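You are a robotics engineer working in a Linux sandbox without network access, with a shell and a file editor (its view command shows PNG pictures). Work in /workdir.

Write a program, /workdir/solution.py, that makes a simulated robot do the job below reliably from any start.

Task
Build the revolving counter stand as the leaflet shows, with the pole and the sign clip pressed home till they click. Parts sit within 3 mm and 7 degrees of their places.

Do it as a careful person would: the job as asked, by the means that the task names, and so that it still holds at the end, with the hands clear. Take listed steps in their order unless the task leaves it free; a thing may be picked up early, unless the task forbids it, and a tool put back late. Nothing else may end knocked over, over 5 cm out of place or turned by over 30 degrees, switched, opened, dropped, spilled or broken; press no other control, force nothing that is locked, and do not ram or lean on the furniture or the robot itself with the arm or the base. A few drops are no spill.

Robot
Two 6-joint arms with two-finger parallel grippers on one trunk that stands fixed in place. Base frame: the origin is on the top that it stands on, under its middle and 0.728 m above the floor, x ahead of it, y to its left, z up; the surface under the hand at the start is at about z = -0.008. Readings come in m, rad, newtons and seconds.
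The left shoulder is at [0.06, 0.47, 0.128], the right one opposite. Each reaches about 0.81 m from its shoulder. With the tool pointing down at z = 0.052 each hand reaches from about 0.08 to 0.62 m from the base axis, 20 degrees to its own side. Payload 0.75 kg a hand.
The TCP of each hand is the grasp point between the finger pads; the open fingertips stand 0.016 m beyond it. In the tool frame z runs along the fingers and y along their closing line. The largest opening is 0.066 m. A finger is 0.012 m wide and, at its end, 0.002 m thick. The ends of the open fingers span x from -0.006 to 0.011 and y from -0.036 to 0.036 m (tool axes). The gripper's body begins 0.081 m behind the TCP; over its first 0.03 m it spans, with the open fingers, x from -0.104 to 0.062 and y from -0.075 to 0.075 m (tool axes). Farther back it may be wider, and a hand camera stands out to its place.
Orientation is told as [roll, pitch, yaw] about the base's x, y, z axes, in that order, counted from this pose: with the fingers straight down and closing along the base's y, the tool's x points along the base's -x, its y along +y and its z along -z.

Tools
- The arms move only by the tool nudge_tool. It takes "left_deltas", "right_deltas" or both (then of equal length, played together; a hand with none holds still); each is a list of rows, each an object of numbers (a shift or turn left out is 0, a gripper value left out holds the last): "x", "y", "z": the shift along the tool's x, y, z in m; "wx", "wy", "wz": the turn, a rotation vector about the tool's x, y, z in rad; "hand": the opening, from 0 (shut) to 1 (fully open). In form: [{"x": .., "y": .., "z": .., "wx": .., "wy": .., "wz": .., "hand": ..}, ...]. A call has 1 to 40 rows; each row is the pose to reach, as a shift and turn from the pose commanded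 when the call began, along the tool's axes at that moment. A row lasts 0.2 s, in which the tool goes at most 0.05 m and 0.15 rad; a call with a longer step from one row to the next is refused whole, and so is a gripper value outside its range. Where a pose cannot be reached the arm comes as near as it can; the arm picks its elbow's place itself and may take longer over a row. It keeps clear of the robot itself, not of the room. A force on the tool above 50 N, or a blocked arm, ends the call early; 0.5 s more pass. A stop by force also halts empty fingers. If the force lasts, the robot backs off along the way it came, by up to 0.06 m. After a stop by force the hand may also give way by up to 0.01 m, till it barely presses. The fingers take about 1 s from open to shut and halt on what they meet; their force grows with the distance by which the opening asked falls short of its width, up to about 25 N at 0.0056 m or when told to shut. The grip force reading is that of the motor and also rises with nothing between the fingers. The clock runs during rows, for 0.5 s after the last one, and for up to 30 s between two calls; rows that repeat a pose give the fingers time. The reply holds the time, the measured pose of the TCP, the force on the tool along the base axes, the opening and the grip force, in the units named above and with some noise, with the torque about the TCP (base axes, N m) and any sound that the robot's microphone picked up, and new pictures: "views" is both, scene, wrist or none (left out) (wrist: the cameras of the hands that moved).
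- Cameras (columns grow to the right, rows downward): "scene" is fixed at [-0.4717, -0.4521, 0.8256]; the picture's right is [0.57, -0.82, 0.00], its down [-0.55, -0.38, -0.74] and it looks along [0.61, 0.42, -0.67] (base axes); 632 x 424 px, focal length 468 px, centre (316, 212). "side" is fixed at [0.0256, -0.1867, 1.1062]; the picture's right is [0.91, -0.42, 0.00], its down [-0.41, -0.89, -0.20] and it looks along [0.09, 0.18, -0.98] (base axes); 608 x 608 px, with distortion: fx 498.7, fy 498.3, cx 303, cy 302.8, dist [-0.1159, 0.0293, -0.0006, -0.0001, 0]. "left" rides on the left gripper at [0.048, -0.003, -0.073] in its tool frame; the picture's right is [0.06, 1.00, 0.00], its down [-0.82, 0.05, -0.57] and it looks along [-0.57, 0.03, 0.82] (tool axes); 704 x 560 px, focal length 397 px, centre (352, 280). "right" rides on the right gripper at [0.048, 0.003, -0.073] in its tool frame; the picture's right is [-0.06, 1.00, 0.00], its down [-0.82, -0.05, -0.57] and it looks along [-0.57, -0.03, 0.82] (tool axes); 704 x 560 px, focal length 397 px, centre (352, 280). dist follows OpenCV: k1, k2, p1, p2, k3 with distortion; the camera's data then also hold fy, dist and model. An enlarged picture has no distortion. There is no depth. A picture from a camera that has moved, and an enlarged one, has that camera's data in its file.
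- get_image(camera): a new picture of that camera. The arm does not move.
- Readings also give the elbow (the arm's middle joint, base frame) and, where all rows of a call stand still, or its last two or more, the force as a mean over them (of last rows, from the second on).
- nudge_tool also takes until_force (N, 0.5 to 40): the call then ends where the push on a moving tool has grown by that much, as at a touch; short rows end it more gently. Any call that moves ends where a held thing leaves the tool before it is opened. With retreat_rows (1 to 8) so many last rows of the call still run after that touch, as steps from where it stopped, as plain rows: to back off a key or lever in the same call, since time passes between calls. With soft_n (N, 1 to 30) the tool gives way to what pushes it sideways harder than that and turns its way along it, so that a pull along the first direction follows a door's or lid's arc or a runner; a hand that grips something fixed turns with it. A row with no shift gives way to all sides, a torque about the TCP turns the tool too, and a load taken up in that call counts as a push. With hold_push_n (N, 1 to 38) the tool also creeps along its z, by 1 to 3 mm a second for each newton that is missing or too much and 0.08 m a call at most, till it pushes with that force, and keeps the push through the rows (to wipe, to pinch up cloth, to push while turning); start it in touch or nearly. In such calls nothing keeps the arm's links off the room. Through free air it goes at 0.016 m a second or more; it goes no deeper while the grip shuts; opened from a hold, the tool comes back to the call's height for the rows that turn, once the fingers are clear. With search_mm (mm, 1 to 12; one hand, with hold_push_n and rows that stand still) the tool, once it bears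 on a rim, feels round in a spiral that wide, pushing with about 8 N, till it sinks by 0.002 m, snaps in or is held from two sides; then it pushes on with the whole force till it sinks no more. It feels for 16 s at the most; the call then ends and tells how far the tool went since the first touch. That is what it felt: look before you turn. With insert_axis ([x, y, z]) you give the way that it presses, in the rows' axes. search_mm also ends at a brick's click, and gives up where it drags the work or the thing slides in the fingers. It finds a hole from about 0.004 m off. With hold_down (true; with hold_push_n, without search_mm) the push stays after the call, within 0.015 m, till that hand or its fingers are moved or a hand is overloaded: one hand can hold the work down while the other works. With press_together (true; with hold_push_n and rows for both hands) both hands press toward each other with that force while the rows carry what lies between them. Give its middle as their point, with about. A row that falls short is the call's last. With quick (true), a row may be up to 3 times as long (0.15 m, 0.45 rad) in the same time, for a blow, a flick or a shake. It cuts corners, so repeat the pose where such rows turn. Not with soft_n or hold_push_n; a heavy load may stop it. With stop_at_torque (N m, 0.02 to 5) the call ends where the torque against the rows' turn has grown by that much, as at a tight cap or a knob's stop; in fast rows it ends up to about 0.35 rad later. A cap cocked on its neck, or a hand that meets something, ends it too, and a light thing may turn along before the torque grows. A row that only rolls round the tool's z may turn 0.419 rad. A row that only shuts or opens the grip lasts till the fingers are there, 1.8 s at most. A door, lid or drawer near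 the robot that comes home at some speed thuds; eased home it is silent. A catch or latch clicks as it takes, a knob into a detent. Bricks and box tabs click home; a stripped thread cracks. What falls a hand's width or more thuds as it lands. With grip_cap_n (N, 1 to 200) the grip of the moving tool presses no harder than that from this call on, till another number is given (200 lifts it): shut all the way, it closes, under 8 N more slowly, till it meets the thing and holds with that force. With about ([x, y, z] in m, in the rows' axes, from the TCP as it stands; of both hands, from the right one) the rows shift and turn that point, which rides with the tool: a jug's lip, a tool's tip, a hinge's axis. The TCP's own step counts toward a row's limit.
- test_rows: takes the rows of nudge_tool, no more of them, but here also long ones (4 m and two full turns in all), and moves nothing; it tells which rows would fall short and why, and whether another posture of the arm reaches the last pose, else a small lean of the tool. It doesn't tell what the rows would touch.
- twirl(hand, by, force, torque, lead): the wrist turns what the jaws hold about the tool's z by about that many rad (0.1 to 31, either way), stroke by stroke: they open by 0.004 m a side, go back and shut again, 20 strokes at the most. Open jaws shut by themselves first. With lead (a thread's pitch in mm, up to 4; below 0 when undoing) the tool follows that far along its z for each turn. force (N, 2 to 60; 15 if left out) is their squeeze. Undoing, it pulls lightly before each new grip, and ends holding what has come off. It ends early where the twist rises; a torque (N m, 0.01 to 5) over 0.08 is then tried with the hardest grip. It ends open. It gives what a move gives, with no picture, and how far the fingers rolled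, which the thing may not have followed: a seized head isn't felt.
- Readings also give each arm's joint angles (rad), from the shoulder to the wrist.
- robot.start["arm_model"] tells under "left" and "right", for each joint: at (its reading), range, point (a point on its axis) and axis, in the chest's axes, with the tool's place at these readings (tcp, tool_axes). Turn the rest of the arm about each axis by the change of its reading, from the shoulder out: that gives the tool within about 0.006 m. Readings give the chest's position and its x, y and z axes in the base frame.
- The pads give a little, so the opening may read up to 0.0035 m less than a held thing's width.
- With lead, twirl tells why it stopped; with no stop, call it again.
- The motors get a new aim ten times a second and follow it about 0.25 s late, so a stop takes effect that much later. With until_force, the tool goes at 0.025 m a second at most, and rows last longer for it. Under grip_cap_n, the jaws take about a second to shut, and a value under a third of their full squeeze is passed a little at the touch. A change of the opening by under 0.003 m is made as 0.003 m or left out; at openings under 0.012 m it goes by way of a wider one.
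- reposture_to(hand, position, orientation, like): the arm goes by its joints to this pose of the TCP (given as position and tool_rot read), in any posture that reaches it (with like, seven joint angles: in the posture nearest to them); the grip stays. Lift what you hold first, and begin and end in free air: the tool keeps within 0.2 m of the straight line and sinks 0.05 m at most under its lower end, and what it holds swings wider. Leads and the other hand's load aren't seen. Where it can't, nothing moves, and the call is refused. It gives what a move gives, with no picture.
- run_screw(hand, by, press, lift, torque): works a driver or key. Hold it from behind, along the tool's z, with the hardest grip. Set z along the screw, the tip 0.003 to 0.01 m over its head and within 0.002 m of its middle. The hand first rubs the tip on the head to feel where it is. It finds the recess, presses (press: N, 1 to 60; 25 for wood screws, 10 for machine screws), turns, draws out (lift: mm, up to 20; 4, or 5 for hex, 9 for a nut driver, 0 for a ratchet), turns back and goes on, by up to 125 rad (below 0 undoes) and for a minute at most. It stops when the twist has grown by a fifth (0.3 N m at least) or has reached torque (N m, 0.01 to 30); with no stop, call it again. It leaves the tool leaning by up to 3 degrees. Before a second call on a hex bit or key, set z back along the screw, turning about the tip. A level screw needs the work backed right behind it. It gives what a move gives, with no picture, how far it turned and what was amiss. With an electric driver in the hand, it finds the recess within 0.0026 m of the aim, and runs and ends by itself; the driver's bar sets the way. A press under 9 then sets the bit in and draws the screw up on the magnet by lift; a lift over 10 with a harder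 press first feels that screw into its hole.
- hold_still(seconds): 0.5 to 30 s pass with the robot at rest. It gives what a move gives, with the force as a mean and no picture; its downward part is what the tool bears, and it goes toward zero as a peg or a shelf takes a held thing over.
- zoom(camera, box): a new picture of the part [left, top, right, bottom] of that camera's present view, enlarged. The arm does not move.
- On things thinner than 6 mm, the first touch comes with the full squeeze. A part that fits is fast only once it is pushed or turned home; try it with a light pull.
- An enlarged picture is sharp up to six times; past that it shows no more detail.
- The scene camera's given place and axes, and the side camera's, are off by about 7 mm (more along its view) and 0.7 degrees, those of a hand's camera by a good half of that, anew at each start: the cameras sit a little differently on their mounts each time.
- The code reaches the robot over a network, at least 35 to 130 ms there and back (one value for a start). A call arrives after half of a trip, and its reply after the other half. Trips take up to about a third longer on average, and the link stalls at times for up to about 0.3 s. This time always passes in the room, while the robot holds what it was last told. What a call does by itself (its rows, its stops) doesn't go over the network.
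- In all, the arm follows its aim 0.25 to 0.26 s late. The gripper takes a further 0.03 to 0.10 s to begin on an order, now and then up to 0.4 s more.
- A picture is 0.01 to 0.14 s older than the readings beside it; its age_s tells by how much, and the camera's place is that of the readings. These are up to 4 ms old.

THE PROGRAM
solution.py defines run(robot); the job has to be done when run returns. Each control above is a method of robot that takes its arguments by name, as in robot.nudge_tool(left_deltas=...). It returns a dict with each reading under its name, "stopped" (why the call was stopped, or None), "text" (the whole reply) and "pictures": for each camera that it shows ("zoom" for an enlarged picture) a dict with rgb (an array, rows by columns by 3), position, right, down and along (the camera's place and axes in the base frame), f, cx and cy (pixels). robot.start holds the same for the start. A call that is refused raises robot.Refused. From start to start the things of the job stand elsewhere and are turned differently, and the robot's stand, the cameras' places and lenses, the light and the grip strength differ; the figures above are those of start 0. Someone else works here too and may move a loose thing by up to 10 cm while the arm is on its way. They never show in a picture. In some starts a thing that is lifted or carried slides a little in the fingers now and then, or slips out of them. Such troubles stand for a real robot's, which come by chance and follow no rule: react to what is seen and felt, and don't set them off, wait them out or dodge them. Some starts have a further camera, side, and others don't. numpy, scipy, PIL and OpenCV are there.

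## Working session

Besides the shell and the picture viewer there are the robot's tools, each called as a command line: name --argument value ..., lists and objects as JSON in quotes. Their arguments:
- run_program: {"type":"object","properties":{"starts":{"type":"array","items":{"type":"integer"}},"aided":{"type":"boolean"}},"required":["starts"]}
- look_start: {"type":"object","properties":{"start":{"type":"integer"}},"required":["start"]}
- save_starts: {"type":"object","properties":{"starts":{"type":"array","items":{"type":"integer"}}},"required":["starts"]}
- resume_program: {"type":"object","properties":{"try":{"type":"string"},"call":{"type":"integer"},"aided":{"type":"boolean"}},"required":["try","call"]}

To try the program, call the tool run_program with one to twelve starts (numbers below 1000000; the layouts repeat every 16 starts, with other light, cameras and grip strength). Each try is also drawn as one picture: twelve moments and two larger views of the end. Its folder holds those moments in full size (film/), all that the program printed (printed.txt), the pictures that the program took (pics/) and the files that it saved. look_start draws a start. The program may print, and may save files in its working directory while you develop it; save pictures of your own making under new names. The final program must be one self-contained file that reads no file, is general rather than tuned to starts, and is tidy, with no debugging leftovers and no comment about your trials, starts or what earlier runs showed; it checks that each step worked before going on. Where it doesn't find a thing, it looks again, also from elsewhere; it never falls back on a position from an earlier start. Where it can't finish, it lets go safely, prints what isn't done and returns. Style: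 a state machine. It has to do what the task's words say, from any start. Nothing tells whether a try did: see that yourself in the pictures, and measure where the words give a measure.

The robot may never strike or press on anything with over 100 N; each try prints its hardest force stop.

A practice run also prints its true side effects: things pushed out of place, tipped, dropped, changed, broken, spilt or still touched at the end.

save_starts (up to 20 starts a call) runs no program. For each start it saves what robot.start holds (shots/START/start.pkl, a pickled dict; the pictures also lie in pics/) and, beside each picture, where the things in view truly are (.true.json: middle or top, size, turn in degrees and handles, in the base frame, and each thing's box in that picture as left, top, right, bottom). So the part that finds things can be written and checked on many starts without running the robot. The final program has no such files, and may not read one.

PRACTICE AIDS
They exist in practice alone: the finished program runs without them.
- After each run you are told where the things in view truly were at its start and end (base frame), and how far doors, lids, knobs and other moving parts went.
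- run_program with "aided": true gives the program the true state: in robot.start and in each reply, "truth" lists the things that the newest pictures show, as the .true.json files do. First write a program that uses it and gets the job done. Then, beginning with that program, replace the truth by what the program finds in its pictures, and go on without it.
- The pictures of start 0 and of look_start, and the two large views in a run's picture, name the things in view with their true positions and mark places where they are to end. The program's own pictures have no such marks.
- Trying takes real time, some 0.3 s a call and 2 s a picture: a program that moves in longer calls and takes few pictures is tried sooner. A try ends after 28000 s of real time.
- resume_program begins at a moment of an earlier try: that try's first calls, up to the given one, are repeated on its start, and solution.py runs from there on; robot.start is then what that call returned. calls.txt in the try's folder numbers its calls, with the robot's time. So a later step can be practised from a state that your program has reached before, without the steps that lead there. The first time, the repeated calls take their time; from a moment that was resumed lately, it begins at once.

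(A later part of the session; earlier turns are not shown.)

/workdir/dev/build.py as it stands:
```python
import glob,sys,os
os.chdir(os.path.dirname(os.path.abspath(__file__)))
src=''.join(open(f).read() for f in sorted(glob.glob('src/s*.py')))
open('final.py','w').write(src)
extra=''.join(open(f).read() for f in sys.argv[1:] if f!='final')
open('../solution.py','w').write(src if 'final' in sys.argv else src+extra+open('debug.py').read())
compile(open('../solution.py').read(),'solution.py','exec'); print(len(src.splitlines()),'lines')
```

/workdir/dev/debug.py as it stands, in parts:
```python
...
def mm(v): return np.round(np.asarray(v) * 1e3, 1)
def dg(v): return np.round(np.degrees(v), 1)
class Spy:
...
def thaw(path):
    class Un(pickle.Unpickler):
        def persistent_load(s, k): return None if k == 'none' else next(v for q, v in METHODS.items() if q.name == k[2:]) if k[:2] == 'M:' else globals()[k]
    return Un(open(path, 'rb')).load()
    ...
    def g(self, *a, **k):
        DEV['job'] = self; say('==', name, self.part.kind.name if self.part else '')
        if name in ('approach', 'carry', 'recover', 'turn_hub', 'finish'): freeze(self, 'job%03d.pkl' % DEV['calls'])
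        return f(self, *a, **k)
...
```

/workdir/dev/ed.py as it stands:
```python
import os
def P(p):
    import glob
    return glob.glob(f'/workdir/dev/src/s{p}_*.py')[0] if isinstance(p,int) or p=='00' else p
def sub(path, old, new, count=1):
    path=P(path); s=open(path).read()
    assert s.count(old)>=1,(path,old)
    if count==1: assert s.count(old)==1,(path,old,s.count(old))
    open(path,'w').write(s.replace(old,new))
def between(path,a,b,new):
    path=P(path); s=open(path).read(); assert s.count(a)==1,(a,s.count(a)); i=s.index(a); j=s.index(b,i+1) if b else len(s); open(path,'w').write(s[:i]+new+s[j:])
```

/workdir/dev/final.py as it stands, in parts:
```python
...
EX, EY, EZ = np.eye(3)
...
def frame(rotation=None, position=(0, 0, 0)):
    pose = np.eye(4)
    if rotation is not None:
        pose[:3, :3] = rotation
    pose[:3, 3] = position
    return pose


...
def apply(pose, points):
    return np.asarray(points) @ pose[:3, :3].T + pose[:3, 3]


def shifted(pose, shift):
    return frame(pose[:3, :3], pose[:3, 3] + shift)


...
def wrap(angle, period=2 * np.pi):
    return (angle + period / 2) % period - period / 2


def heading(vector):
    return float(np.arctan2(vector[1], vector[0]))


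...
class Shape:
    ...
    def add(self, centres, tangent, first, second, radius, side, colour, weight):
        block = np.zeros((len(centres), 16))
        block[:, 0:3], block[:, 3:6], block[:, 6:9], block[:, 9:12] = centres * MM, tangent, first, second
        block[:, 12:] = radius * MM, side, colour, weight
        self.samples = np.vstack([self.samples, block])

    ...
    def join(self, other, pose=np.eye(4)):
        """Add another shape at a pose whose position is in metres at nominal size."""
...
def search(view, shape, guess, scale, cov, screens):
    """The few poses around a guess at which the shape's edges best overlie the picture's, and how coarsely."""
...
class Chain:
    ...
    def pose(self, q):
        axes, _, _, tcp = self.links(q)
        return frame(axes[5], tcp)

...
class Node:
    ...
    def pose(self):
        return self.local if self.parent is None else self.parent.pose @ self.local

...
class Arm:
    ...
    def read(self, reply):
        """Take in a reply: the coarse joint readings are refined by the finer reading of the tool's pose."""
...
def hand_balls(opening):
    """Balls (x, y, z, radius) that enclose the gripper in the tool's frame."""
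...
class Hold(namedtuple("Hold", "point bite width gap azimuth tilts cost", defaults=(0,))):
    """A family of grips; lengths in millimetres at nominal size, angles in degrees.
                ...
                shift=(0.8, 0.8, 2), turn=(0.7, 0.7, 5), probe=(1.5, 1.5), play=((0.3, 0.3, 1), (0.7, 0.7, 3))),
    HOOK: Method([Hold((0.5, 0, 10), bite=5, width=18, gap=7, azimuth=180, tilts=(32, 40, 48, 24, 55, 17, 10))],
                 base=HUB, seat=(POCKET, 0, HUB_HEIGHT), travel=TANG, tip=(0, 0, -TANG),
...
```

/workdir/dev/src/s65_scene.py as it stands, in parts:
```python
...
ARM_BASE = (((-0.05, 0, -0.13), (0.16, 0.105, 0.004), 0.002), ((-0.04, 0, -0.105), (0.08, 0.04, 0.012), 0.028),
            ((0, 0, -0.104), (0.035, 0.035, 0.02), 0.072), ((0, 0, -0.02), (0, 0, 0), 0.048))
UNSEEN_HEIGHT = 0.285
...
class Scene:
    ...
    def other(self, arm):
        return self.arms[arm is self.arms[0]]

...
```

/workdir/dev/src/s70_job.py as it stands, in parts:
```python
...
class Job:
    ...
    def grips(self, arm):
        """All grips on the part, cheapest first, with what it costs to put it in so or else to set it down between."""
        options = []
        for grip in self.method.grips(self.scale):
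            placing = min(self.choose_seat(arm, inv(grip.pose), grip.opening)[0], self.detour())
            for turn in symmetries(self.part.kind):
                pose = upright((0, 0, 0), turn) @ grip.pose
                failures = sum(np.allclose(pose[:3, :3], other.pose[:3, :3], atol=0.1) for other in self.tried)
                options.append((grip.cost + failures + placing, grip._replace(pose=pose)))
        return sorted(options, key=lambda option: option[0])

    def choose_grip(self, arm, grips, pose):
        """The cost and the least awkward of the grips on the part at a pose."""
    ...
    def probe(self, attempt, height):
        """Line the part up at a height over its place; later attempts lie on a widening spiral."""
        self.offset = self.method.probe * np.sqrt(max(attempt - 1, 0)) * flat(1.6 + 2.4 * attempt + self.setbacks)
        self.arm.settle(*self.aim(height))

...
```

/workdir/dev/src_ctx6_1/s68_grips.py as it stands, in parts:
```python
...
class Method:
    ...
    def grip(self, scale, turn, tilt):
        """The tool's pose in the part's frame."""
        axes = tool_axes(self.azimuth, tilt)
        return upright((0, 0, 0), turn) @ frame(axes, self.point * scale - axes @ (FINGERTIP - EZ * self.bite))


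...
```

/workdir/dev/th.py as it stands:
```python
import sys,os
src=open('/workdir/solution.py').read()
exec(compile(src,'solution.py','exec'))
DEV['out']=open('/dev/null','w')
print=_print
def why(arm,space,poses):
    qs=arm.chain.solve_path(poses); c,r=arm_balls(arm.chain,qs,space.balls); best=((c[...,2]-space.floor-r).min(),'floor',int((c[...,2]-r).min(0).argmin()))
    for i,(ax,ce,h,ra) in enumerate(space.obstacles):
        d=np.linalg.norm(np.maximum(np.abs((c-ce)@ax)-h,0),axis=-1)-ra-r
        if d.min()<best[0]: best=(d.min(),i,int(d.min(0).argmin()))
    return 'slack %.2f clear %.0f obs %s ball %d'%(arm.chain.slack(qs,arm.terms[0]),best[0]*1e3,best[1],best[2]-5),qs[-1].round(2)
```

```bash
cd /workdir/dev && python3 build.py && cat > pb.py <<'E'
exec(open('th.py').read())
import re
from scipy.optimize import least_squares
out=pickle.load(open('/workdir/runs/052_start174/probe.pkl','rb')); B=[]
for poses,t in out:
    m=re.search(r"\(row (\d+): the arm would meet the robot's body; short by ([\d.]+) m and ([\d.]+) rad",t)
    if m and int(m[1])>4 and float(m[2])<0.012: B.append((poses[int(m[1])-3],poses[int(m[1])-4],float(m[2])))
print(len(B), np.percentile([b[2] for b in B],[5,50,95]))
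P=[frame(a[:3,:3],(a[:3,3]+b[:3,3])/2) for a,b,_ in B]
balls=hand_balls(0.032); S=np.array([0.06,-0.47,0.128])
C=np.array([apply(p,balls[:,:3]) for p in P])-S
def clear(parts):
    return np.min([np.linalg.norm(np.maximum(np.abs(C-c)-h,0),axis=-1)-r-balls[:,3] for c,h,r in parts],0)
d=clear(ARM_BASE); print('now',np.percentile(d.min(1)*1e3,[0,5,25,50,75,95,100]).round(1))
k=d.argmin(1); c=C[np.arange(len(C)),k]
for i in np.argsort(-d.min(1))[:25]: print(mm(d.min(1)[i]),k[i],mm(c[i]+[0,0,.128]),dg(heading(-P[i][:3,0])),mm(P[i][:3,3]))
def model(x): return [((x[0],0,x[1]),(x[2],x[3],0.05),x[4])]
f=least_squares(lambda x:clear(model(x)).min(1)*1e3,[0,-0.12,0.06,0.06,0.04],loss='soft_l1',x_scale=0.01)
print(f.x.round(4),np.percentile(f.fun,[0,5,25,50,75,95,100]).round(1))
import matplotlib; matplotlib.use('Agg')
E
python3 pb.py 2>&1 | tail -40
```

```text
2241 lines
371 [0.003 0.005 0.007]
now [-25.3 -12.3  -6.5  -1.6   3.6   9.9  16.4]
16.4 14 [-41.2 125.9 109.9] 146.9 [  20.7 -301.5   53.9]
14.1 12 [-18.8 119.1 100.1] -178.8 [  -4.3 -285.9   21.1]
12.8 12 [-19.9 114.7 104. ] 172.3 [  20.5 -286.    18.2]
12.7 0 [ -1.3 103.5 150.6] 110.0 [   9.7 -231.6   11.3]
12.7 10 [123.4  15.6  90.1] 121.3 [ 218.6 -385.4    9.3]
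12.1 16 [-19.  116.6 103.7] 179.6 [  16.1 -323.2   80.7]
11.8 12 [  6.7 116.6  99.7] -178.3 [  25.5 -288.6   18.2]
11.6 12 [  5.3 112.  105.7] -170.3 [   5.2 -301.3   30.1]
11.3 10 [116.7  34.8  98.7] 123.6 [ 218.4 -378.8   11.4]
11.3 18 [-21.2 115.   95.8] 171.7 [  35.3 -329.5   83.6]
11.1 12 [  3.3 113.2 103.3] 170.9 [  30.4 -284.7   24.2]
11.0 12 [-26.7 115.2 100.4] 173.4 [  -9.3 -283.4   25.4]
11.0 12 [ 13.6 119.4  93.9] -165.9 [   6.4 -299.4   20.3]
10.7 12 [-22.9 114.7 100.5] 167.6 [ -14.  -276.5   39.5]
10.3 14 [-67.3 107.4 114.8] -178.9 [ -38.  -326.4   62.8]
10.1 5 [-87.6  62.7 119.5] 65.2 [  10.9 -324.    95.5]
10.1 11 [-53.6  63.9 134.8] 71.1 [ -33.3 -318.4   77.7]
10.0 12 [ -8.1 118.6  93.1] 175.7 [  -2.7 -281.1   25.2]
9.9 12 [-12.4 114.1  99.9] 165.7 [  16.7 -279.9   23.7]
9.8 12 [ -2.9 119.   92.2] 179.9 [  12.9 -284.9   13.4]
9.8 12 [-49.5 111.2 101.9] 176.9 [ -34.6 -290.3   25.7]
9.8 12 [112.3 -13.8 102.2] 80.7 [ 249.2 -423.1   48. ]
9.7 5 [-26.4 119.4  89.1] 95.4 [  26.8 -277.9   28.5]
9.4 16 [-41.9 120.   93.2] -179.9 [   2.7 -320.1   62.8]
9.4 10 [109.1   4.3 105.6] 114.1 [ 226.4 -432.1   15.5]
[-0.0028 -0.1377  0.0231  0.0183  0.0893] [-25.7 -12.7  -4.3  -0.2   4.2   9.3  13.5]
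Traceback (most recent call last):
  File "/workdir/dev/pb.py", line 20, in <module>
    import matplotlib; matplotlib.use('Agg')
    ^^^^^^^^^^^^^^^^^
ModuleNotFoundError: No module named 'matplotlib'
```

```bash
cd /workdir/dev && cat > pb2.py <<'E'
exec(open('pb.py').read().split("d=clear(ARM_BASE)")[0])
hk=np.array([abs(wrap(heading(-p[:3,0])-np.pi))<0.27 and 0.01<p[2,3]<0.05 and p[2,2]<-0.68 and -0.03<p[0,3]<0.09 for p in P]); print(hk.sum())
# hand as points: the corners of the rail
def cyl(pts,R,H,cx=0): 
    r=np.hypot(pts[...,0]-cx,pts[...,1])-R; z=pts[...,2]+0.128-H
    return np.hypot(np.maximum(r,0),np.maximum(z,0))+np.minimum(np.maximum(r,z),0)
f=least_squares(lambda x:(cyl(C[hk],*x)-balls[:,3]).min(1)*1e3,[0.08,0.09],x_scale=0.01); print('cyl',f.x.round(4),np.percentile(f.fun,[0,5,25,50,75,95,100]).round(1))
def model(x): return [((x[0],0,x[1]),(x[2],x[3],0.05),x[4])]
f=least_squares(lambda x:clear(model(x))[hk].min(1)*1e3,[0,-0.10,0.06,0.06,0.02],x_scale=0.01); print('box',f.x.round(4),np.percentile(f.fun,[0,5,25,50,75,95,100]).round(1))
print('now',np.percentile(clear(ARM_BASE)[hk].min(1)*1e3,[0,5,25,50,75,95,100]).round(1))
for p,d in sorted(zip([p for p,h in zip(P,hk) if h],clear(ARM_BASE)[hk].min(1)),key=lambda e:e[0][1,3]): print(mm(p[:3,3]),'tilt',dg(np.arccos(-p[2,2])).round(),'head',dg(wrap(heading(-p[:3,0])-np.pi)).round(),'end',mm(apply(p,np.array([0,.075,-.09]))-S*[1,1,0]).round(),mm(d))
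E
python3 pb2.py 2>&1 | tail -90 | sed 's/  */ /g'
```

```text
371 [0.003 0.005 0.007]
61
cyl [0.0996 0.0901] [-14.1 -12.5 -3.7 1. 5. 10.2 13.4]
box [-0.2246 -0.0633 0.2987 0.1302 -0.0251] [-2.9 -2.9 -1.5 1.1 1.1 1.9 4. ]
now [-15.8 -12.1 -5.2 0.4 6.4 11.6 14.1]
[ 86.8 -334.4 23.4] tilt 34.0 head 12.0 end [91. 72. 98.] -12.9
[ 76.4 -332.7 26.1] tilt 23.0 head 10.0 end [ 64. 70. 109.] -15.8
[ 79.4 -329. 45.7] tilt 20.0 head -11.0 end [ 34. 62. 130.] -7.4
[ 55. -327.8 42.1] tilt 41.0 head 6.0 end [ 62. 74. 110.] -8.8
[ -6.9 -326.3 34.2] tilt 14.0 head 10.0 end [-32. 74. 122.] -5.7
[ 84.6 -325.7 28.7] tilt 21.0 head -13.0 end [ 40. 64. 113.] -15.5
[ 21.8 -324.5 43. ] tilt 16.0 head 14.0 end [ 4. 79. 130.] 0.4
[ 66.7 -323.8 46.3] tilt 19.0 head 6.0 end [ 44. 75. 131.] 0.5
[ 64.2 -323.7 33.6] tilt 32.0 head -3.0 end [ 48. 69. 110.] -12.1
[ 56.2 -323.7 37.4] tilt 16.0 head -8.0 end [ 11. 68. 124.] -6.8
[ 61.3 -323.7 47.5] tilt 32.0 head -12.0 end [ 32. 63. 124.] -7.5
[ 18. -321.3 46.7] tilt 21.0 head 5.0 end [ -4. 76. 131.] 2.5
[ 41.3 -320.8 39.3] tilt 34.0 head -0.0 end [ 31. 74. 114.] -6.0
[ 41.4 -320.7 37.4] tilt 16.0 head 10.0 end [ 20. 80. 124.] -0.2
[ 9.1 -319.9 34.4] tilt 19.0 head 4.0 end [-17. 77. 120.] -3.2
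[ 51.9 -319.8 36.5] tilt 23.0 head -11.0 end [ 12. 70. 120.] -6.5
[ 54.3 -319.7 45.5] tilt 28.0 head -10.0 end [ 23. 69. 125.] -3.1
[ 58.4 -319.6 32.8] tilt 12.0 head -12.0 end [ 2. 73. 121.] -5.2
[ 59.1 -319.6 32.9] tilt 34.0 head 10.0 end [ 62. 85. 107.] -2.5
[ 72.5 -316. 18.4] tilt 41.0 head 13.0 end [87. 94. 86.] 0.7
[ -12.8 -315.6 46.9] tilt 22.0 head -4.0 end [-43. 77. 130.] 6.4
[ 62.5 -315.6 19.4] tilt 44.0 head 13.0 end [80. 95. 84.] -0.2
[ 19.8 -314.6 33.1] tilt 31.0 head 2.0 end [ 10. 82. 110.] -3.5
[ 15.7 -314.4 36.1] tilt 35.0 head -2.0 end [ 5. 79. 110.] -6.5
[ 89.7 -314.3 13.4] tilt 23.0 head 12.0 end [80. 90. 96.] -0.4
[ 41.9 -313.2 18.2] tilt 11.0 head 0.0 end [ -0. 82. 107.] -4.6
[ -6.1 -313.1 36.1] tilt 34.0 head 13.0 end [ 0. 95. 111.] 6.8
[ 4.8 -312.8 38.4] tilt 23.0 head -11.0 end [-35. 77. 121.] 0.3
[ 64.6 -311.6 11.3] tilt 38.0 head 13.0 end [76. 98. 82.] 1.7
[ 61.7 -311.5 11.7] tilt 40.0 head 14.0 end [75. 99. 81.] 2.1
[ 12.9 -310.2 47.9] tilt 33.0 head -10.0 end [-12. 77. 123.] 2.3
[ 4.2 -310. 36.1] tilt 39.0 head 13.0 end [ 17. 100. 106.] 7.2
[ 83.3 -309.1 15.2] tilt 25.0 head 3.0 end [65. 88. 96.] -0.9
[ 32.5 -305.7 17.8] tilt 38.0 head 12.0 end [ 42. 102. 88.] 0.5
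[ 81. -304.7 13.1] tilt 15.0 head 5.0 end [ 50. 92. 100.] 1.1
[ 64.1 -303.4 17.2] tilt 39.0 head 4.0 end [66. 96. 87.] 0.7
[ 41.7 -302.5 42. ] tilt 41.0 head -10.0 end [ 27. 83. 110.] -4.9
[ -17. -301.4 30.1] tilt 29.0 head -6.0 end [-41. 89. 109.] -0.2
[ 5.2 -301.3 30.1] tilt 28.0 head 10.0 end [ -1. 102. 110.] 11.6
[ -24.6 -301.1 30.1] tilt 27.0 head -2.0 end [-46. 92. 110.] 3.4
[ -27.4 -300.2 19.8] tilt 46.0 head 13.0 end [ -8. 111. 82.] 5.0
[ 6.4 -299.4 20.3] tilt 30.0 head 14.0 end [ 8. 109. 98.] 11.0
[ 82.2 -296.7 12.6] tilt 38.0 head -6.0 end [70. 93. 83.] -1.3
[ -20.9 -296.2 24.2] tilt 22.0 head -10.0 end [-62. 94. 108.] 4.4
[ 65.9 -295.4 10.5] tilt 40.0 head -8.0 end [52. 92. 80.] -11.4
[ -14.3 -289.7 11.3] tilt 17.0 head 0.0 end [-48. 105. 97.] 7.4
[ 25.5 -288.6 18.2] tilt 20.0 head 2.0 end [ -2. 107. 103.] 11.8
[ 81.3 -288.4 19.4] tilt 35.0 head -15.0 end [52. 96. 93.] -2.6
[ 62.5 -287.2 19.9] tilt 45.0 head -14.0 end [46. 95. 84.] -9.4
[ 20.5 -286. 18.2] tilt 13.0 head -8.0 end [-30. 107. 106.] 12.8
[ -4.3 -285.9 21.1] tilt 24.0 head 1.0 end [-27. 110. 104.] 14.1
[ 27. -285.4 39.1] tilt 38.0 head -15.0 end [ 1. 98. 110.] 5.6
[ 12.9 -284.9 13.4] tilt 24.0 head -0.0 end [-11. 110. 96.] 9.8
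[ 30.4 -284.7 24.2] tilt 23.0 head -9.0 end [ -6. 106. 107.] 11.1
[ -9.3 -283.4 25.4] tilt 28.0 head -7.0 end [-36. 107. 105.] 11.0
[ 50.8 -283.3 16. ] tilt 18.0 head -14.0 end [ -0. 107. 102.] 9.2
[ 51.2 -283.3 25.6] tilt 44.0 head -14.0 end [33. 98. 90.] -5.7
[ -19.3 -283. 24.3] tilt 44.0 head -1.0 end [-18. 111. 89.] 6.0
[ -2.7 -281.1 25.2] tilt 36.0 head -4.0 end [-16. 110. 98.] 10.0
[ 16.7 -279.9 23.7] tilt 27.0 head -14.0 end [-22. 107. 104.] 9.9
[ -14. -276.5 39.5] tilt 42.0 head -12.0 end [-31. 107. 106.] 10.7
```

```bash
cd /workdir/dev && cat > pb3.py <<'E'
exec(open('pb2.py').read().split("# hand as points")[0])
pc=lambda d:np.percentile(d*1e3,[0,5,25,50,75,95,100]).round(1)
print('now',pc(clear(ARM_BASE)[hk].min(1)),pc(clear(ARM_BASE).min(1)))
for half,rad,top in (((0.03,0.10,0.03),0.002,0.09),((0.035,0.102,0.03),0.002,0.088),((0.025,0.10,0.03),0.004,0.088)):
  for cx in (0,-0.015):
    parts=ARM_BASE+(((cx,0,top-rad-0.03-0.128),half,rad),)
    print(half,rad,top,cx,pc(clear(parts)[hk].min(1)),pc(clear(parts).min(1)))
E
python3 pb3.py 2>&1 | sed 's/  */ /g'; sed -n '/^def hook_shape/,/^def clip/p' src/s20_parts.py
```

```text
371 [0.003 0.005 0.007]
61
now [-15.8 -12.1 -5.2 0.4 6.4 11.6 14.1] [-25.3 -12.3 -6.5 -1.6 3.6 9.9 16.4]
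(0.03, 0.1, 0.03) 0.002 0.09 0 [-18.9 -15.2 -8.5 -1.3 1.7 4.4 6.4] [-25.3 -13.5 -7. -3.1 1.9 7.2 12.7]
(0.03, 0.1, 0.03) 0.002 0.09 -0.015 [-15.8 -14.8 -8.5 -1.3 1.5 3.3 5.6] [-25.3 -13.2 -7. -2.6 1.6 6.9 12.7]
(0.035, 0.102, 0.03) 0.002 0.088 0 [-23.8 -16.4 -9.6 -1.3 1.1 4.4 5.1] [-25.3 -13.6 -7.5 -3.4 1.4 6.9 12.7]
(0.035, 0.102, 0.03) 0.002 0.088 -0.015 [-15.8 -15.5 -9.4 -1.7 1.1 3.6 5.1] [-25.3 -13.6 -7.2 -3.2 1. 6.7 12.7]
(0.025, 0.1, 0.03) 0.004 0.088 0 [-16.9 -14.7 -9.4 -1.3 1.8 5.8 6.4] [-25.3 -13.3 -7. -2.9 2.1 7.2 12.7]
(0.025, 0.1, 0.03) 0.004 0.088 -0.015 [-15.8 -14.1 -8.5 -0.9 1.7 4.4 5.9] [-25.3 -13. -7. -2.6 1.5 6.9 12.7]
def hook_shape():
    shape, cap = Shape(), Shape()
    bend, tip = np.array([79, 0, 9.4]), np.array([90.2, 0, 19.4])
    shape.box((-7.05, -9, 0), (7.05, 9, 18), 1.5, DARK)
    shape.box((-3.95, -6.95, -TANG), (3.95, 6.95, 0), 0.9, DARK, skip=[(2, 1)])
    shape.rod((8, 0, 9.4), bend - 2 * EX, 2.22, WHITE, 3)
    shape.rod(bend + 2 * unit(tip - bend), tip, 2.22, WHITE, 1.5)
    cap.circle(2.22, 0, UP, OUT, 0, WHITE, 12)
    return shape.join(cap, frame(turn_onto(EZ, tip - bend), tip * MM))


def clip_shape():
```

```bash
cd /workdir/dev && python3 - <<'E'
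from ed import *
sub(65,"""            ((0, 0, -0.104), (0.035, 0.035, 0.02), 0.072), ((0, 0, -0.02), (0, 0, 0), 0.048))""","""            ((0, 0, -0.104), (0.035, 0.035, 0.02), 0.072), ((-0.015, 0, -0.07), (0.03, 0.1, 0.03), 0.002),
            ((0, 0, -0.02), (0, 0, 0), 0.048))""")
sub(68,"""azimuth=180, tilts=(32, 40, 48, 24, 55, 17, 10))],""","""azimuth=180, tilts=(32, 40, 48, 24, 55, 17, 10)),
                  Hold((0.5, 0, 14), bite=5, width=18, gap=7, azimuth=180, tilts=(27, 21), cost=3)],""")
E
python3 build.py; cat > clr4.py <<'E'
"""best grips under the present code, as recorded and with the table lower"""
exec(open('th.py').read())
import glob,re
done=set()
for d in sorted(sum((glob.glob(f'/workdir/runs/{a}*') for a in sys.argv[1:]),[]),key=lambda d:int(d.split('start')[1])%16):
    lay=int(d.split('start')[1])%16
    if lay in done or lay%2!=int(os.environ['H']): continue
    done.add(lay); out=[]
    for m in re.finditer(r'\[ *(\d+)\] == approach (.*)',open(d+'/log.txt').read()):
        job=thaw(d+'/job%03d.pkl'%int(m[1])); sc=job.scene; arm=job.arm
        def desc(g):
            if g is None: return 'NONE'
            t=job.part.pose@g.pose; return 't%.0f h%.0f c%.1f'%(dg(np.arccos(-t[2,2])),dg(heading(-t[:3,0])),g.cost)
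        old=desc(job.grip); c,g=job.choose_grip(arm,job.grips(arm),job.part.pose); new=desc(g)
        z=sc.table.pose[2,3]; sc.table.local=shifted(sc.table.local,EZ*(-0.018-z)); c2,g2=job.choose_grip(arm,job.grips(arm),job.part.pose)
        if old!=new or c>7 or c2>8.5: out.append('%s: %s -> %s (%.1f) low %s (%.1f)'%(m[2][-4:],old,new if new!=old else '=',c,desc(g2),c2))
    print(lay,'z%.0f'%(z*1e3),' | '.join(out),flush=True)
E
export OMP_NUM_THREADS=1; H=0 python3 clr4.py 049 040 > /tmp/a0 2>&1 & H=1 python3 clr4.py 049 040 > /tmp/a1 2>&1; wait; sort -n /tmp/a0 /tmp/a1
```

```text
2243 lines
0 z-7 hook: t34 h178 c0.0 -> = (4.4) low t30 h178 c3.0 (14.4) | hook: t34 h179 c0.0 -> = (4.3) low t29 h179 c3.0 (13.8) | hook: t34 h180 c0.0 -> = (4.4) low t30 h180 c3.0 (12.3) | hook: t34 h180 c0.0 -> = (4.8) low t29 h180 c3.0 (15.8)
1 z-8 hook: t35 h-173 c0.0 -> = (4.2) low t30 h-173 c3.0 (8.6) | hook: t35 h-173 c0.0 -> = (4.9) low t30 h-173 c3.0 (13.4) | hook: t35 h-172 c0.0 -> = (4.5) low t35 h-172 c0.0 (8.5) | hook: t35 h-172 c0.0 -> = (4.9) low t30 h-172 c3.0 (9.6)
2 z-7 hook: t35 h179 c0.0 -> = (3.9) low t30 h179 c3.0 (8.6) | hook: t35 h-180 c0.0 -> = (4.3) low t30 h-180 c3.0 (9.0) | hook: t34 h-179 c0.0 -> = (4.4) low t29 h-180 c3.0 (9.4) | hook: t36 h-180 c0.0 -> = (5.7) low t30 h-180 c3.0 (14.9)
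3 z-9 hook: t43 h180 c0.5 -> = (4.8) low t43 h180 c0.5 (10.8) | hook: t42 h180 c0.5 -> = (5.3) low t34 h180 c0.0 (8.9)
4 z-3 hook: t36 h-180 c0.0 -> = (3.5) low t31 h-180 c3.0 (12.6) | hook: t34 h-177 c0.0 -> = (4.7) low NONE (inf) | hook: t35 h-177 c0.0 -> = (4.0) low t24 h-177 c3.5 (10.9) | hook: t34 h-177 c0.0 -> t22 h-177 c3.5 (13.6) low NONE (inf)
5 z-3 hook: t34 h175 c0.0 -> = (3.6) low t29 h175 c3.0 (14.2) | hook: t34 h175 c0.0 -> = (4.7) low NONE (inf) | hook: t34 h175 c0.0 -> = (4.0) low t29 h175 c3.0 (18.9) | hook: t34 h175 c0.0 -> = (4.9) low NONE (inf)
6 z-0 hook: t35 h-177 c0.0 -> = (4.4) low t30 h-177 c3.0 (18.3) | hook: t35 h-177 c0.0 -> = (4.7) low NONE (inf) | hook: t43 h-176 c0.5 -> = (5.3) low NONE (inf) | hook: t35 h-176 c0.0 -> = (5.1) low NONE (inf) | clip: t55 h97 c1.5 -> t48 h97 c0.5 (4.3) low t48 h97 c0.5 (3.5)
7 z-9 hook: t34 h177 c0.0 -> = (4.1) low t30 h177 c3.0 (9.3) | hook: t34 h178 c0.0 -> = (4.4) low t29 h178 c3.0 (11.1) | hook: t35 h177 c0.0 -> = (4.2) low t35 h177 c0.0 (8.5) | hook: t34 h178 c0.0 -> = (5.7) low t29 h178 c3.0 (11.0) | card: t40 h88 c1.5 -> t30 h88 c2.0 (5.5) low t30 h88 c2.0 (5.4)
8 z-1 hook: t35 h-175 c0.0 -> = (3.7) low t30 h-175 c3.0 (10.0) | hook: t35 h-175 c0.0 -> = (4.0) low t24 h-175 c3.5 (14.5) | hook: t34 h-174 c0.0 -> = (4.4) low NONE (inf) | hook: t34 h-173 c0.0 -> = (4.6) low NONE (inf)
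9 z-0 ring: t12 h-90 c0.5 -> t12 h-105 c0.5 (2.5) low t12 h-105 c0.5 (2.5) | hook: t36 h-176 c0.0 -> = (3.8) low t31 h-176 c3.0 (9.2) | hook: t35 h-176 c0.0 -> = (4.3) low NONE (inf) | hook: t35 h-176 c0.0 -> = (4.4) low NONE (inf) | hook: t34 h-176 c0.0 -> = (4.7) low NONE (inf) | clip: t24 h98 c2.0 -> = (12.9) low t12 h98 c3.0 (12.9)
10 z-3 hook: t35 h178 c0.0 -> = (4.2) low t30 h178 c3.0 (28.9) | hook: t34 h179 c0.0 -> = (4.1) low t29 h179 c3.0 (16.6) | hook: t34 h179 c0.0 -> = (4.5) low t23 h179 c3.5 (26.7) | hook: t34 h179 c0.0 -> t12 h179 c3.0 (8.0) low t23 h179 c3.5 (14.9)
11 z0 hub: t22 h-45 c0.0 -> t22 h45 c0.0 (3.4) low t22 h45 c0.0 (3.4) | hook: t35 h-176 c0.0 -> = (3.6) low t24 h-176 c3.5 (11.4) | hook: t35 h-176 c0.0 -> = (3.9) low t24 h-176 c3.5 (83.2) | hook: t34 h-175 c0.0 -> = (4.2) low NONE (inf) | hook: t34 h-175 c0.0 -> = (4.4) low NONE (inf) | clip: t55 h73 c1.5 -> t32 h73 c1.0 (7.2) low t48 h73 c0.5 (11.5)
12 z-1 hook: t35 h174 c0.0 -> = (3.7) low t24 h174 c3.5 (12.0) | hook: t34 h176 c0.0 -> = (4.6) low NONE (inf) | hook: t42 h175 c0.5 -> = (4.4) low t23 h174 c3.5 (32.7) | hook: t34 h175 c0.0 -> = (4.0) low NONE (inf) | hook: t34 h175 c0.0 -> = (4.2) low NONE (inf)
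13 z-0 hub: t14 h-96 c4.0 -> t22 h-96 c4.5 (7.5) low t22 h-96 c4.5 (7.8) | hook: t35 h175 c0.0 -> = (4.4) low NONE (inf) | hook: t35 h175 c0.0 -> = (4.0) low NONE (inf) | hook: t35 h175 c0.0 -> = (5.0) low NONE (inf) | hook: t35 h175 c0.0 -> = (5.0) low NONE (inf)
14 z-8 hook: t34 h176 c0.0 -> = (4.0) low t29 h176 c3.0 (8.5) | hook: t34 h178 c0.0 -> = (4.9) low t29 h178 c3.0 (12.2) | hook: t35 h178 c0.0 -> = (6.2) low t30 h178 c3.0 (10.3) | hook: t42 h177 c0.5 -> t34 h177 c0.0 (5.3) low t26 h177 c1.5 (8.7) | clip: t40 h118 c0.0 -> t55 h-62 c1.5 (6.8) low t55 h-62 c1.5 (6.8)
15 z-4 hook: t35 h-176 c0.0 -> = (3.8) low t30 h-176 c3.0 (8.9) | hook: t35 h-175 c0.0 -> = (4.3) low t30 h-175 c3.0 (11.3) | hook: t34 h-175 c0.0 -> = (4.3) low t29 h-175 c3.0 (9.8) | hook: t34 h-175 c0.0 -> t42 h-175 c0.5 (5.6) low t29 h-175 c3.0 (16.9)
```

```bash
cd /workdir/dev && python3 - <<'E'
from ed import *
sub(65,"""            ((0, 0, -0.104), (0.035, 0.035, 0.02), 0.072), ((-0.015, 0, -0.07), (0.03, 0.1, 0.03), 0.002),
            ((0, 0, -0.02), (0, 0, 0), 0.048))""","""            ((0, 0, -0.104), (0.035, 0.035, 0.02), 0.072), ((0, 0, -0.02), (0, 0, 0), 0.048))""")
sub(68,"tilts=(27, 21), cost=3)]","tilts=(32, 28), cost=3)]")
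sub(70,"""                failures = sum(np.allclose(pose[:3, :3], other.pose[:3, :3], atol=0.1) for other in self.tried)
                options.append((grip.cost + failures + placing, grip._replace(pose=pose)))""","""                failures = sum(np.allclose(pose, other.pose, atol=0.002) for other in self.tried)
                options.append((grip.cost + 2 * failures + placing, grip._replace(pose=pose)))""")
E
python3 build.py; sed -i 's/EZ\*(-0.018-z)); /EZ*(-0.011-z)); sc.note_holders(); /' clr4.py
export OMP_NUM_THREADS=1; H=0 python3 clr4.py 049 040 > /tmp/a0 2>&1 & H=1 python3 clr4.py 049 040 > /tmp/a1 2>&1; wait; sort -n /tmp/a0 /tmp/a1
```

```text
2242 lines
0 z-7 
1 z-8 
2 z-7 
3 z-9 
4 z-3 hook: t34 h-177 c0.0 -> = (4.7) low t34 h-177 c3.0 (9.8)
5 z-3 hook: t34 h175 c0.0 -> = (4.0) low t34 h175 c3.0 (8.6) | hook: t34 h175 c0.0 -> = (4.9) low t34 h175 c3.0 (10.9)
6 z-0 hook: t43 h-176 c0.5 -> = (5.3) low t35 h-176 c3.0 (10.1) | hook: t35 h-176 c0.0 -> = (5.1) low t35 h-176 c3.0 (10.0) | clip: t55 h97 c1.5 -> t48 h97 c0.5 (4.3) low t40 h97 c0.0 (4.2)
7 z-9 card: t40 h88 c1.5 -> t30 h88 c2.0 (5.5) low t30 h88 c2.0 (5.4)
8 z-1 hook: t34 h-174 c0.0 -> = (4.4) low t34 h-174 c3.0 (9.2) | hook: t34 h-173 c0.0 -> = (4.6) low t34 h-173 c3.0 (9.1)
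9 z-0 hook: t35 h-176 c0.0 -> = (4.3) low t35 h-176 c0.0 (9.2) | hook: t35 h-176 c0.0 -> = (4.4) low t35 h-176 c3.0 (8.8) | hook: t34 h-176 c0.0 -> = (4.7) low t34 h-176 c3.0 (9.1) | clip: t24 h98 c2.0 -> = (12.9) low t12 h98 c3.0 (12.9)
10 z-3 hook: t34 h179 c0.0 -> = (4.5) low t34 h179 c3.0 (9.4) | hook: t34 h179 c0.0 -> t26 h179 c1.5 (5.6) low t30 h179 c3.5 (9.4)
11 z0 hub: t22 h-45 c0.0 -> t14 h-45 c1.0 (3.4) low t22 h45 c0.0 (3.4) | hook: t34 h-175 c0.0 -> = (4.2) low t34 h-175 c3.0 (8.7) | hook: t34 h-175 c0.0 -> = (4.4) low t34 h-175 c3.0 (8.8) | clip: t55 h73 c1.5 -> t32 h73 c1.0 (7.2) low t32 h73 c1.0 (9.7) | card: t40 h101 c1.5 -> t48 h103 c0.5 (3.8) low t48 h103 c0.5 (3.9) | card: t55 h90 c0.0 -> t48 h91 c0.5 (3.3) low t48 h91 c0.5 (3.4)
12 z-1 hook: t34 h176 c0.0 -> = (4.6) low t34 h176 c0.0 (9.9) | hook: t42 h175 c0.5 -> = (4.4) low t34 h174 c3.0 (8.6) | hook: t34 h175 c0.0 -> = (4.2) low t34 h175 c0.0 (8.8)
13 z-0 hub: t14 h-96 c4.0 -> = (7.5) low t22 h-96 c4.5 (7.4) | hook: t35 h175 c0.0 -> = (4.0) low t35 h175 c3.0 (12.0) | hook: t35 h175 c0.0 -> = (5.0) low t35 h175 c3.0 (27.0) | hook: t35 h175 c0.0 -> = (5.0) low t31 h175 c3.5 (17.1)
14 z-8 clip: t40 h118 c0.0 -> t55 h-62 c1.5 (6.8) low t55 h-62 c1.5 (6.8)
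15 z-4 
```

```bash
cd /workdir/dev && cat replay.py rs.py; grep -n "ring\|==" /workdir/runs/049_start179/log.txt | sed 's/  */ /g' | cut -c1-120 | head -50
```

```text
"""replay.py RUN : feed recorded replies to the current solution.py (pictures and moves in recorded order)"""
import sys,os,pickle,cv2,glob
rec=glob.glob(f'/workdir/runs/{sys.argv[1]}*/rec.pkl')[0]
start,log,_=pickle.load(open(rec,'rb'))
out='/workdir/dev/rp/'+sys.argv[1]; os.makedirs(out,exist_ok=True); os.chdir(out)
for f in glob.glob('*.jpg'): os.remove(f)
class Fake:
    Refused=ValueError
    def __init__(s): s.start=start; s.i=0
    def __getattr__(s,name):
        def call(**kw):
            if s.i>=min(len(log),int(os.environ.get("N",99999))): raise EOFError('end of record')
            n,k,r=log[s.i]; s.i+=1
            assert (n in('zoom','get_image'))==(name in('zoom','get_image')),(s.i,n,name)
            r=dict(r); P={a:{**p,'rgb':cv2.imread(os.path.dirname(rec)+'/'+p['rgb'])[...,::-1].copy()} for a,p in r['pictures'].items()}
            if P: p=list(P.values())[0]; P={'zoom':p,'left':p,'right':p}
            r['pictures']=P; return r
        return call
g={}; exec(compile(open('/workdir/solution.py').read(),'solution.py','exec'),g); g['DEV']['replay']=True; g['run'](Fake())
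"""rs.py RUN..: replay the first scan's pictures; prints the errors against the truth"""
import os; os.environ['OMP_NUM_THREADS']=os.environ['OPENBLAS_NUM_THREADS']='1'
exec(open('th.py').read().replace('/workdir/solution.py',os.environ.get('S','/workdir/solution.py'))); cv2.setNumThreads(1)
import glob,io,re
os.makedirs('/tmp/rs%d'%os.getpid()); os.chdir('/tmp/rs%d'%os.getpid())
for d in sorted(sum((glob.glob(f'/workdir/runs/{a}*') for a in sys.argv[1:]),[])):
    start,log,_=pickle.load(open(d+'/rec.pkl','rb')); DEV['out']=io.StringIO(); DEV['n']=0
    class R: pass
    R.start=start; job=Job(R); sc=job.scene; DEV['seen']=start['truth']
    for n,k,r in log[:26]:
        if 'left_position' in r: [a.read(r) for a in sc.arms]
        if n=='get_image':
            p=r['pictures'][k['camera']]; view=View({**p,'rgb':cv2.imread(d+'/'+p['rgb'])[...,::-1].copy()}); cam=sc.arms[k['camera']=='right'].camera; cam.picture=lambda: view
            sc.take_stock(cam,COUNTS,1)
    s=[e for e in start['truth'] if e['name']=='stand pole'][0]['size'][2]/0.25; L=DEV['out'].getvalue()
    offs=np.array([versus(t) for t in sc.known() if versus(t) is not None])
    print(d[-3:],'missing',[k.name for k,c in COUNTS.items() if len(sc.of(k))<c],'scale %+.3f'%(sc.belief.scale-s),'maxoff',np.abs(offs).max(0),'card',re.findall(r'sign card +share (\S+) n +\d+ surprise (\S+)',L)[:3],flush=True)
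45:[ 26] == find 
161:[ 77] == find 
166:[ 80] == choose_hand pole
167:[ 80] == approach pole
170:[ 82] == grasp pole
177:[ 87] == lift pole
180:[ 89] == carry pole
188:[ 95] == enter pole
197:[101] == lower pole
207:[110] == press pole
211:[112] == release pole
214:[115] == check pole
221:[117] == find pole
337:[169] == find pole
343:[172] v073 l bearing ring share 0.89 n 71 surprise 0.2 moved [-0.4 0.5 -0. ] [0. 0. 0.] off [-4. 0.3 3.1]
344:[172] == choose_hand bearing ring
345:[172] == approach bearing ring
346:[174] v074 l bearing ring share 0.96 n 87 surprise 2.2 moved [2.1 2.6 1.3] [-0.1 0.2 -0. ] off [-3.2 0.9 3.4]
347:[174] == grasp bearing ring
349:[176] v075 l bearing ring REJECTED share 0.00 merit 0.00 n 86/86
350:[176] NOT SEEN bearing ring 2 of 3 [0. 0. 0.] max 0.00
351:[176] PRINT Setback: the bearing ring is not where it was
352:[176] == recover bearing ring
355:[178] == find bearing ring
478:[229] == find bearing ring
599:[283] == find bearing ring
719:[336] == find bearing ring
764:[362] v158 l bearing ring share 0.85 n 88 surprise 0.1 moved [-0.3 0.5 -0.1] [0. 0. 0.] off [-4.2 0.6 2.7]
765:[362] == choose_hand bearing ring
766:[362] == approach bearing ring
767:[364] v159 l bearing ring share 0.87 n 88 surprise 1.7 moved [ 1.8 -0.6 -0.1] [0. 0. 0.] off [-3.7 -0.7 1.9]
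768:[364] == grasp bearing ring
770:[366] v160 l bearing ring share 0.84 n 88 surprise 1.6 moved [ 0. -0.2 0.8] [ 0. -0.1 -0. ] off [-3.4 -0.4 1.2]
774:[368] == lift bearing ring
776:[370] v161 l bearing ring share 0.94 n 71 surprise 1.0 moved [-0.5 0. 0.8] [-0. -0.1 0. ] off [-2.9 0.5 -0. ]
777:[370] == carry bearing ring
778:[373] v162 l bearing ring share 0.89 n 70 surprise 1.1 moved [-0. 0. 0.3] [ 0. 0. -0.] off [-3.2 2.6 0.5]
781:[376] v163 r bearing ring share 0.83 n 63 surprise 1.0 moved [-0.5 0.6 -0.4] [ 0. -0. -0.1] off [-3.8 2.5 1. ]
782:[376] v164 l bearing ring share 0.90 n 70 surprise 0.6 moved [ 0.1 0. -0.1] [-0. 0. 0.] off [-3.8 2.5 0.9]
784:[377] == enter bearing ring
787:[379] v165 r bearing ring share 0.80 n 67 surprise 0.4 moved [ 0.1 -0. -0. ] [ 0. 0. -0.] off [-3.2 2.5 0.7]
788:[379] v166 l bearing ring share 0.91 n 70 surprise 0.4 moved [-0. 0. 0.1] [ 0. -0. -0.] off [-3.2 2.4 0.6]
794:[384] == lower bearing ring
804:[394] v167 l bearing ring share 0.84 n 43 surprise 0.3 moved [0. 0. 0.] [ 0. 0.1 -0. ] off [-2.5 2.5 0.7]
805:[394] == release bearing ring
808:[397] == check bearing ring
811:[399] v168 r bearing ring share 0.88 n 73 surprise 1.4 moved [ 1. 0.1 -0.7] [-0.1 -0.2 0. ] off [-3.8 2.1 0.2]
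812:[399] v169 l bearing ring share 0.79 n 38 surprise 0.4 moved [-0.3 -0.3 0.2] [-0.1 0.1 0. ] off [-3.8 2.2 0.2]
813:[399] == choose_hand hub
814:[400] == approach hub
```

```bash
cd /workdir/dev && python3 - <<'E'
import pickle,cv2,numpy as np
d='/workdir/runs/049_start179/'
start,log,_=pickle.load(open(d+'rec.pkl','rb')); v=2; T=[]
for i,(n,k,r) in enumerate(log[:80]):
    if n!='get_image': continue
    v+=1
    for e in r['truth']:
        if e['name']=='bearing ring':
            b=e['box']; b=b[k['camera']] if isinstance(b,dict) else b
            print(i+1,v,k,b,e['centre'])
            c=np.array([b[0]+b[2],b[1]+b[3]])//2
            ims=[cv2.copyMakeBorder(cv2.imread(f),60,60,60,60,0)[int(c[1]):int(c[1])+120,int(c[0]):int(c[0])+120] for f in (d+'c%03d.png'%(i+1),d+'p%03d.jpg'%v)]
            T.append(cv2.resize(np.vstack(ims),None,fx=1.7,fy=1.7))
cv2.imwrite('m.png',np.hstack(T[:7]))
E
```

```text
Traceback (most recent call last):
  File "<stdin>", line 9, in <module>
KeyError: 'box'
```

View /workdir/dev/m.png

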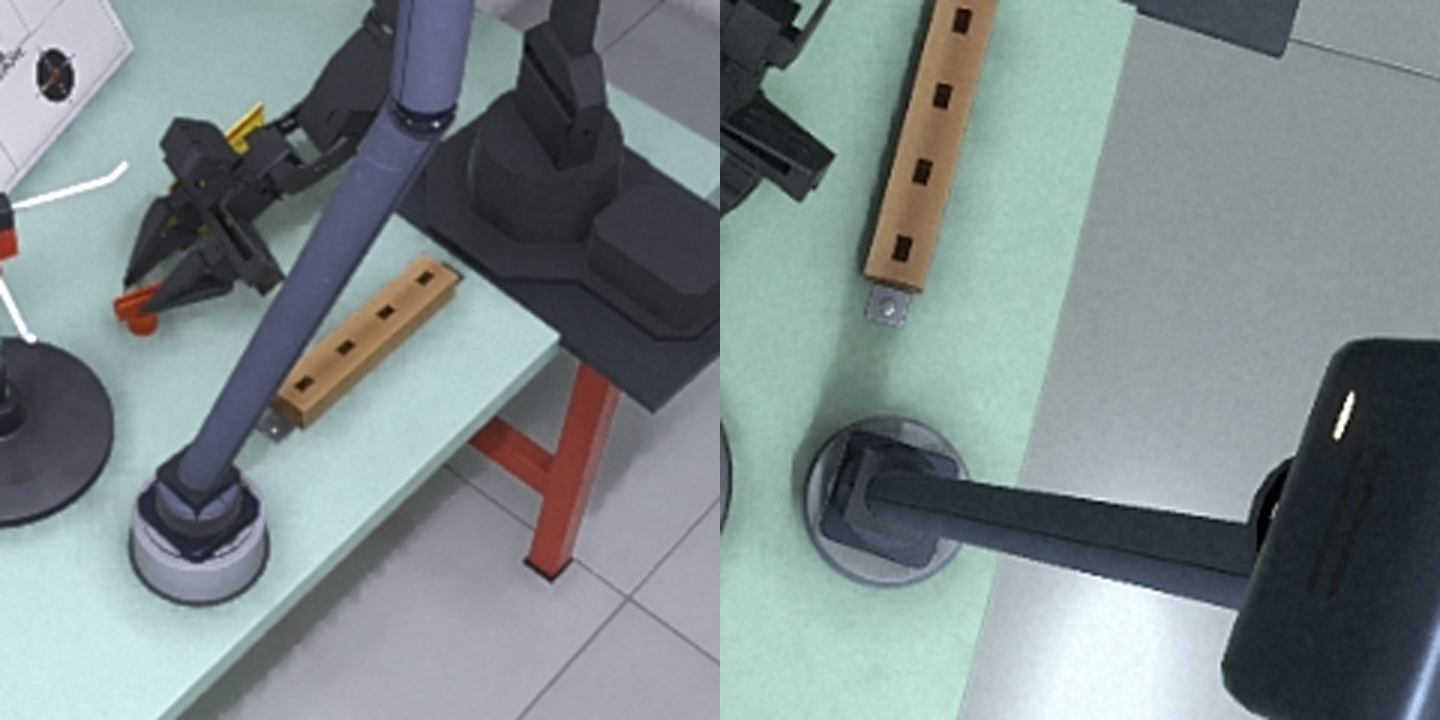

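```bash
cd /workdir/dev && python3 - <<'E'
import pickle,cv2,numpy as np
d='/workdir/runs/049_start179/'
start,log,_=pickle.load(open(d+'rec.pkl','rb')); v=2; T=[]
P=np.array([e for e in start['truth'] if e['name']=='bearing ring'][0]['centre'])
for i,(n,k,r) in enumerate(log[:80]):
    if n!='get_image': continue
    v+=1; p=r['pictures'][k['camera']]; q=np.array([p['right'],p['down'],p['along']])@(P-p['position']); c=q[:2]/q[2]*p['f']+[p['cx'],p['cy']]
    if q[2]>0 and 10<c[0]<694 and 10<c[1]<550:
            print(i+1,v,k,c.round(),q[2].round(2))
            ims=[cv2.copyMakeBorder(cv2.imread(f),80,80,80,80,0)[int(c[1]):int(c[1])+160,int(c[0]):int(c[0])+160] for f in (d+'c%03d.png'%(i+1),d+'p%03d.jpg'%v)]
            if k['camera']=='left': T.append(cv2.resize(np.vstack(ims),None,fx=1.3,fy=1.3))
cv2.imwrite('m.png',np.hstack(T[:7]))
E
```

```text
7 3 {'camera': 'right'} [528. 515.] 0.59
9 4 {'camera': 'right'} [460. 391.] 0.64
13 6 {'camera': 'right'} [154. 379.] 0.62
15 7 {'camera': 'right'} [496. 264.] 0.61
18 8 {'camera': 'left'} [279. 109.] 0.39
24 11 {'camera': 'left'} [180. 155.] 0.42
28 13 {'camera': 'left'} [276.  92.] 0.38
34 16 {'camera': 'left'} [172. 153.] 0.41
39 18 {'camera': 'right'} [506. 520.] 0.59
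41 19 {'camera': 'right'} [455. 396.] 0.64
45 21 {'camera': 'right'} [152. 385.] 0.62
47 22 {'camera': 'right'} [501. 266.] 0.61
50 23 {'camera': 'left'} [340.  90.] 0.38
60 28 {'camera': 'left'} [119.  63.] 0.36
69 32 {'camera': 'right'} [576. 362.] 0.53
71 33 {'camera': 'right'} [653. 369.] 0.51
73 34 {'camera': 'right'} [639. 453.] 0.63
75 35 {'camera': 'right'} [209. 422.] 0.56
80 37 {'camera': 'left'} [283.  66.] 0.38
```

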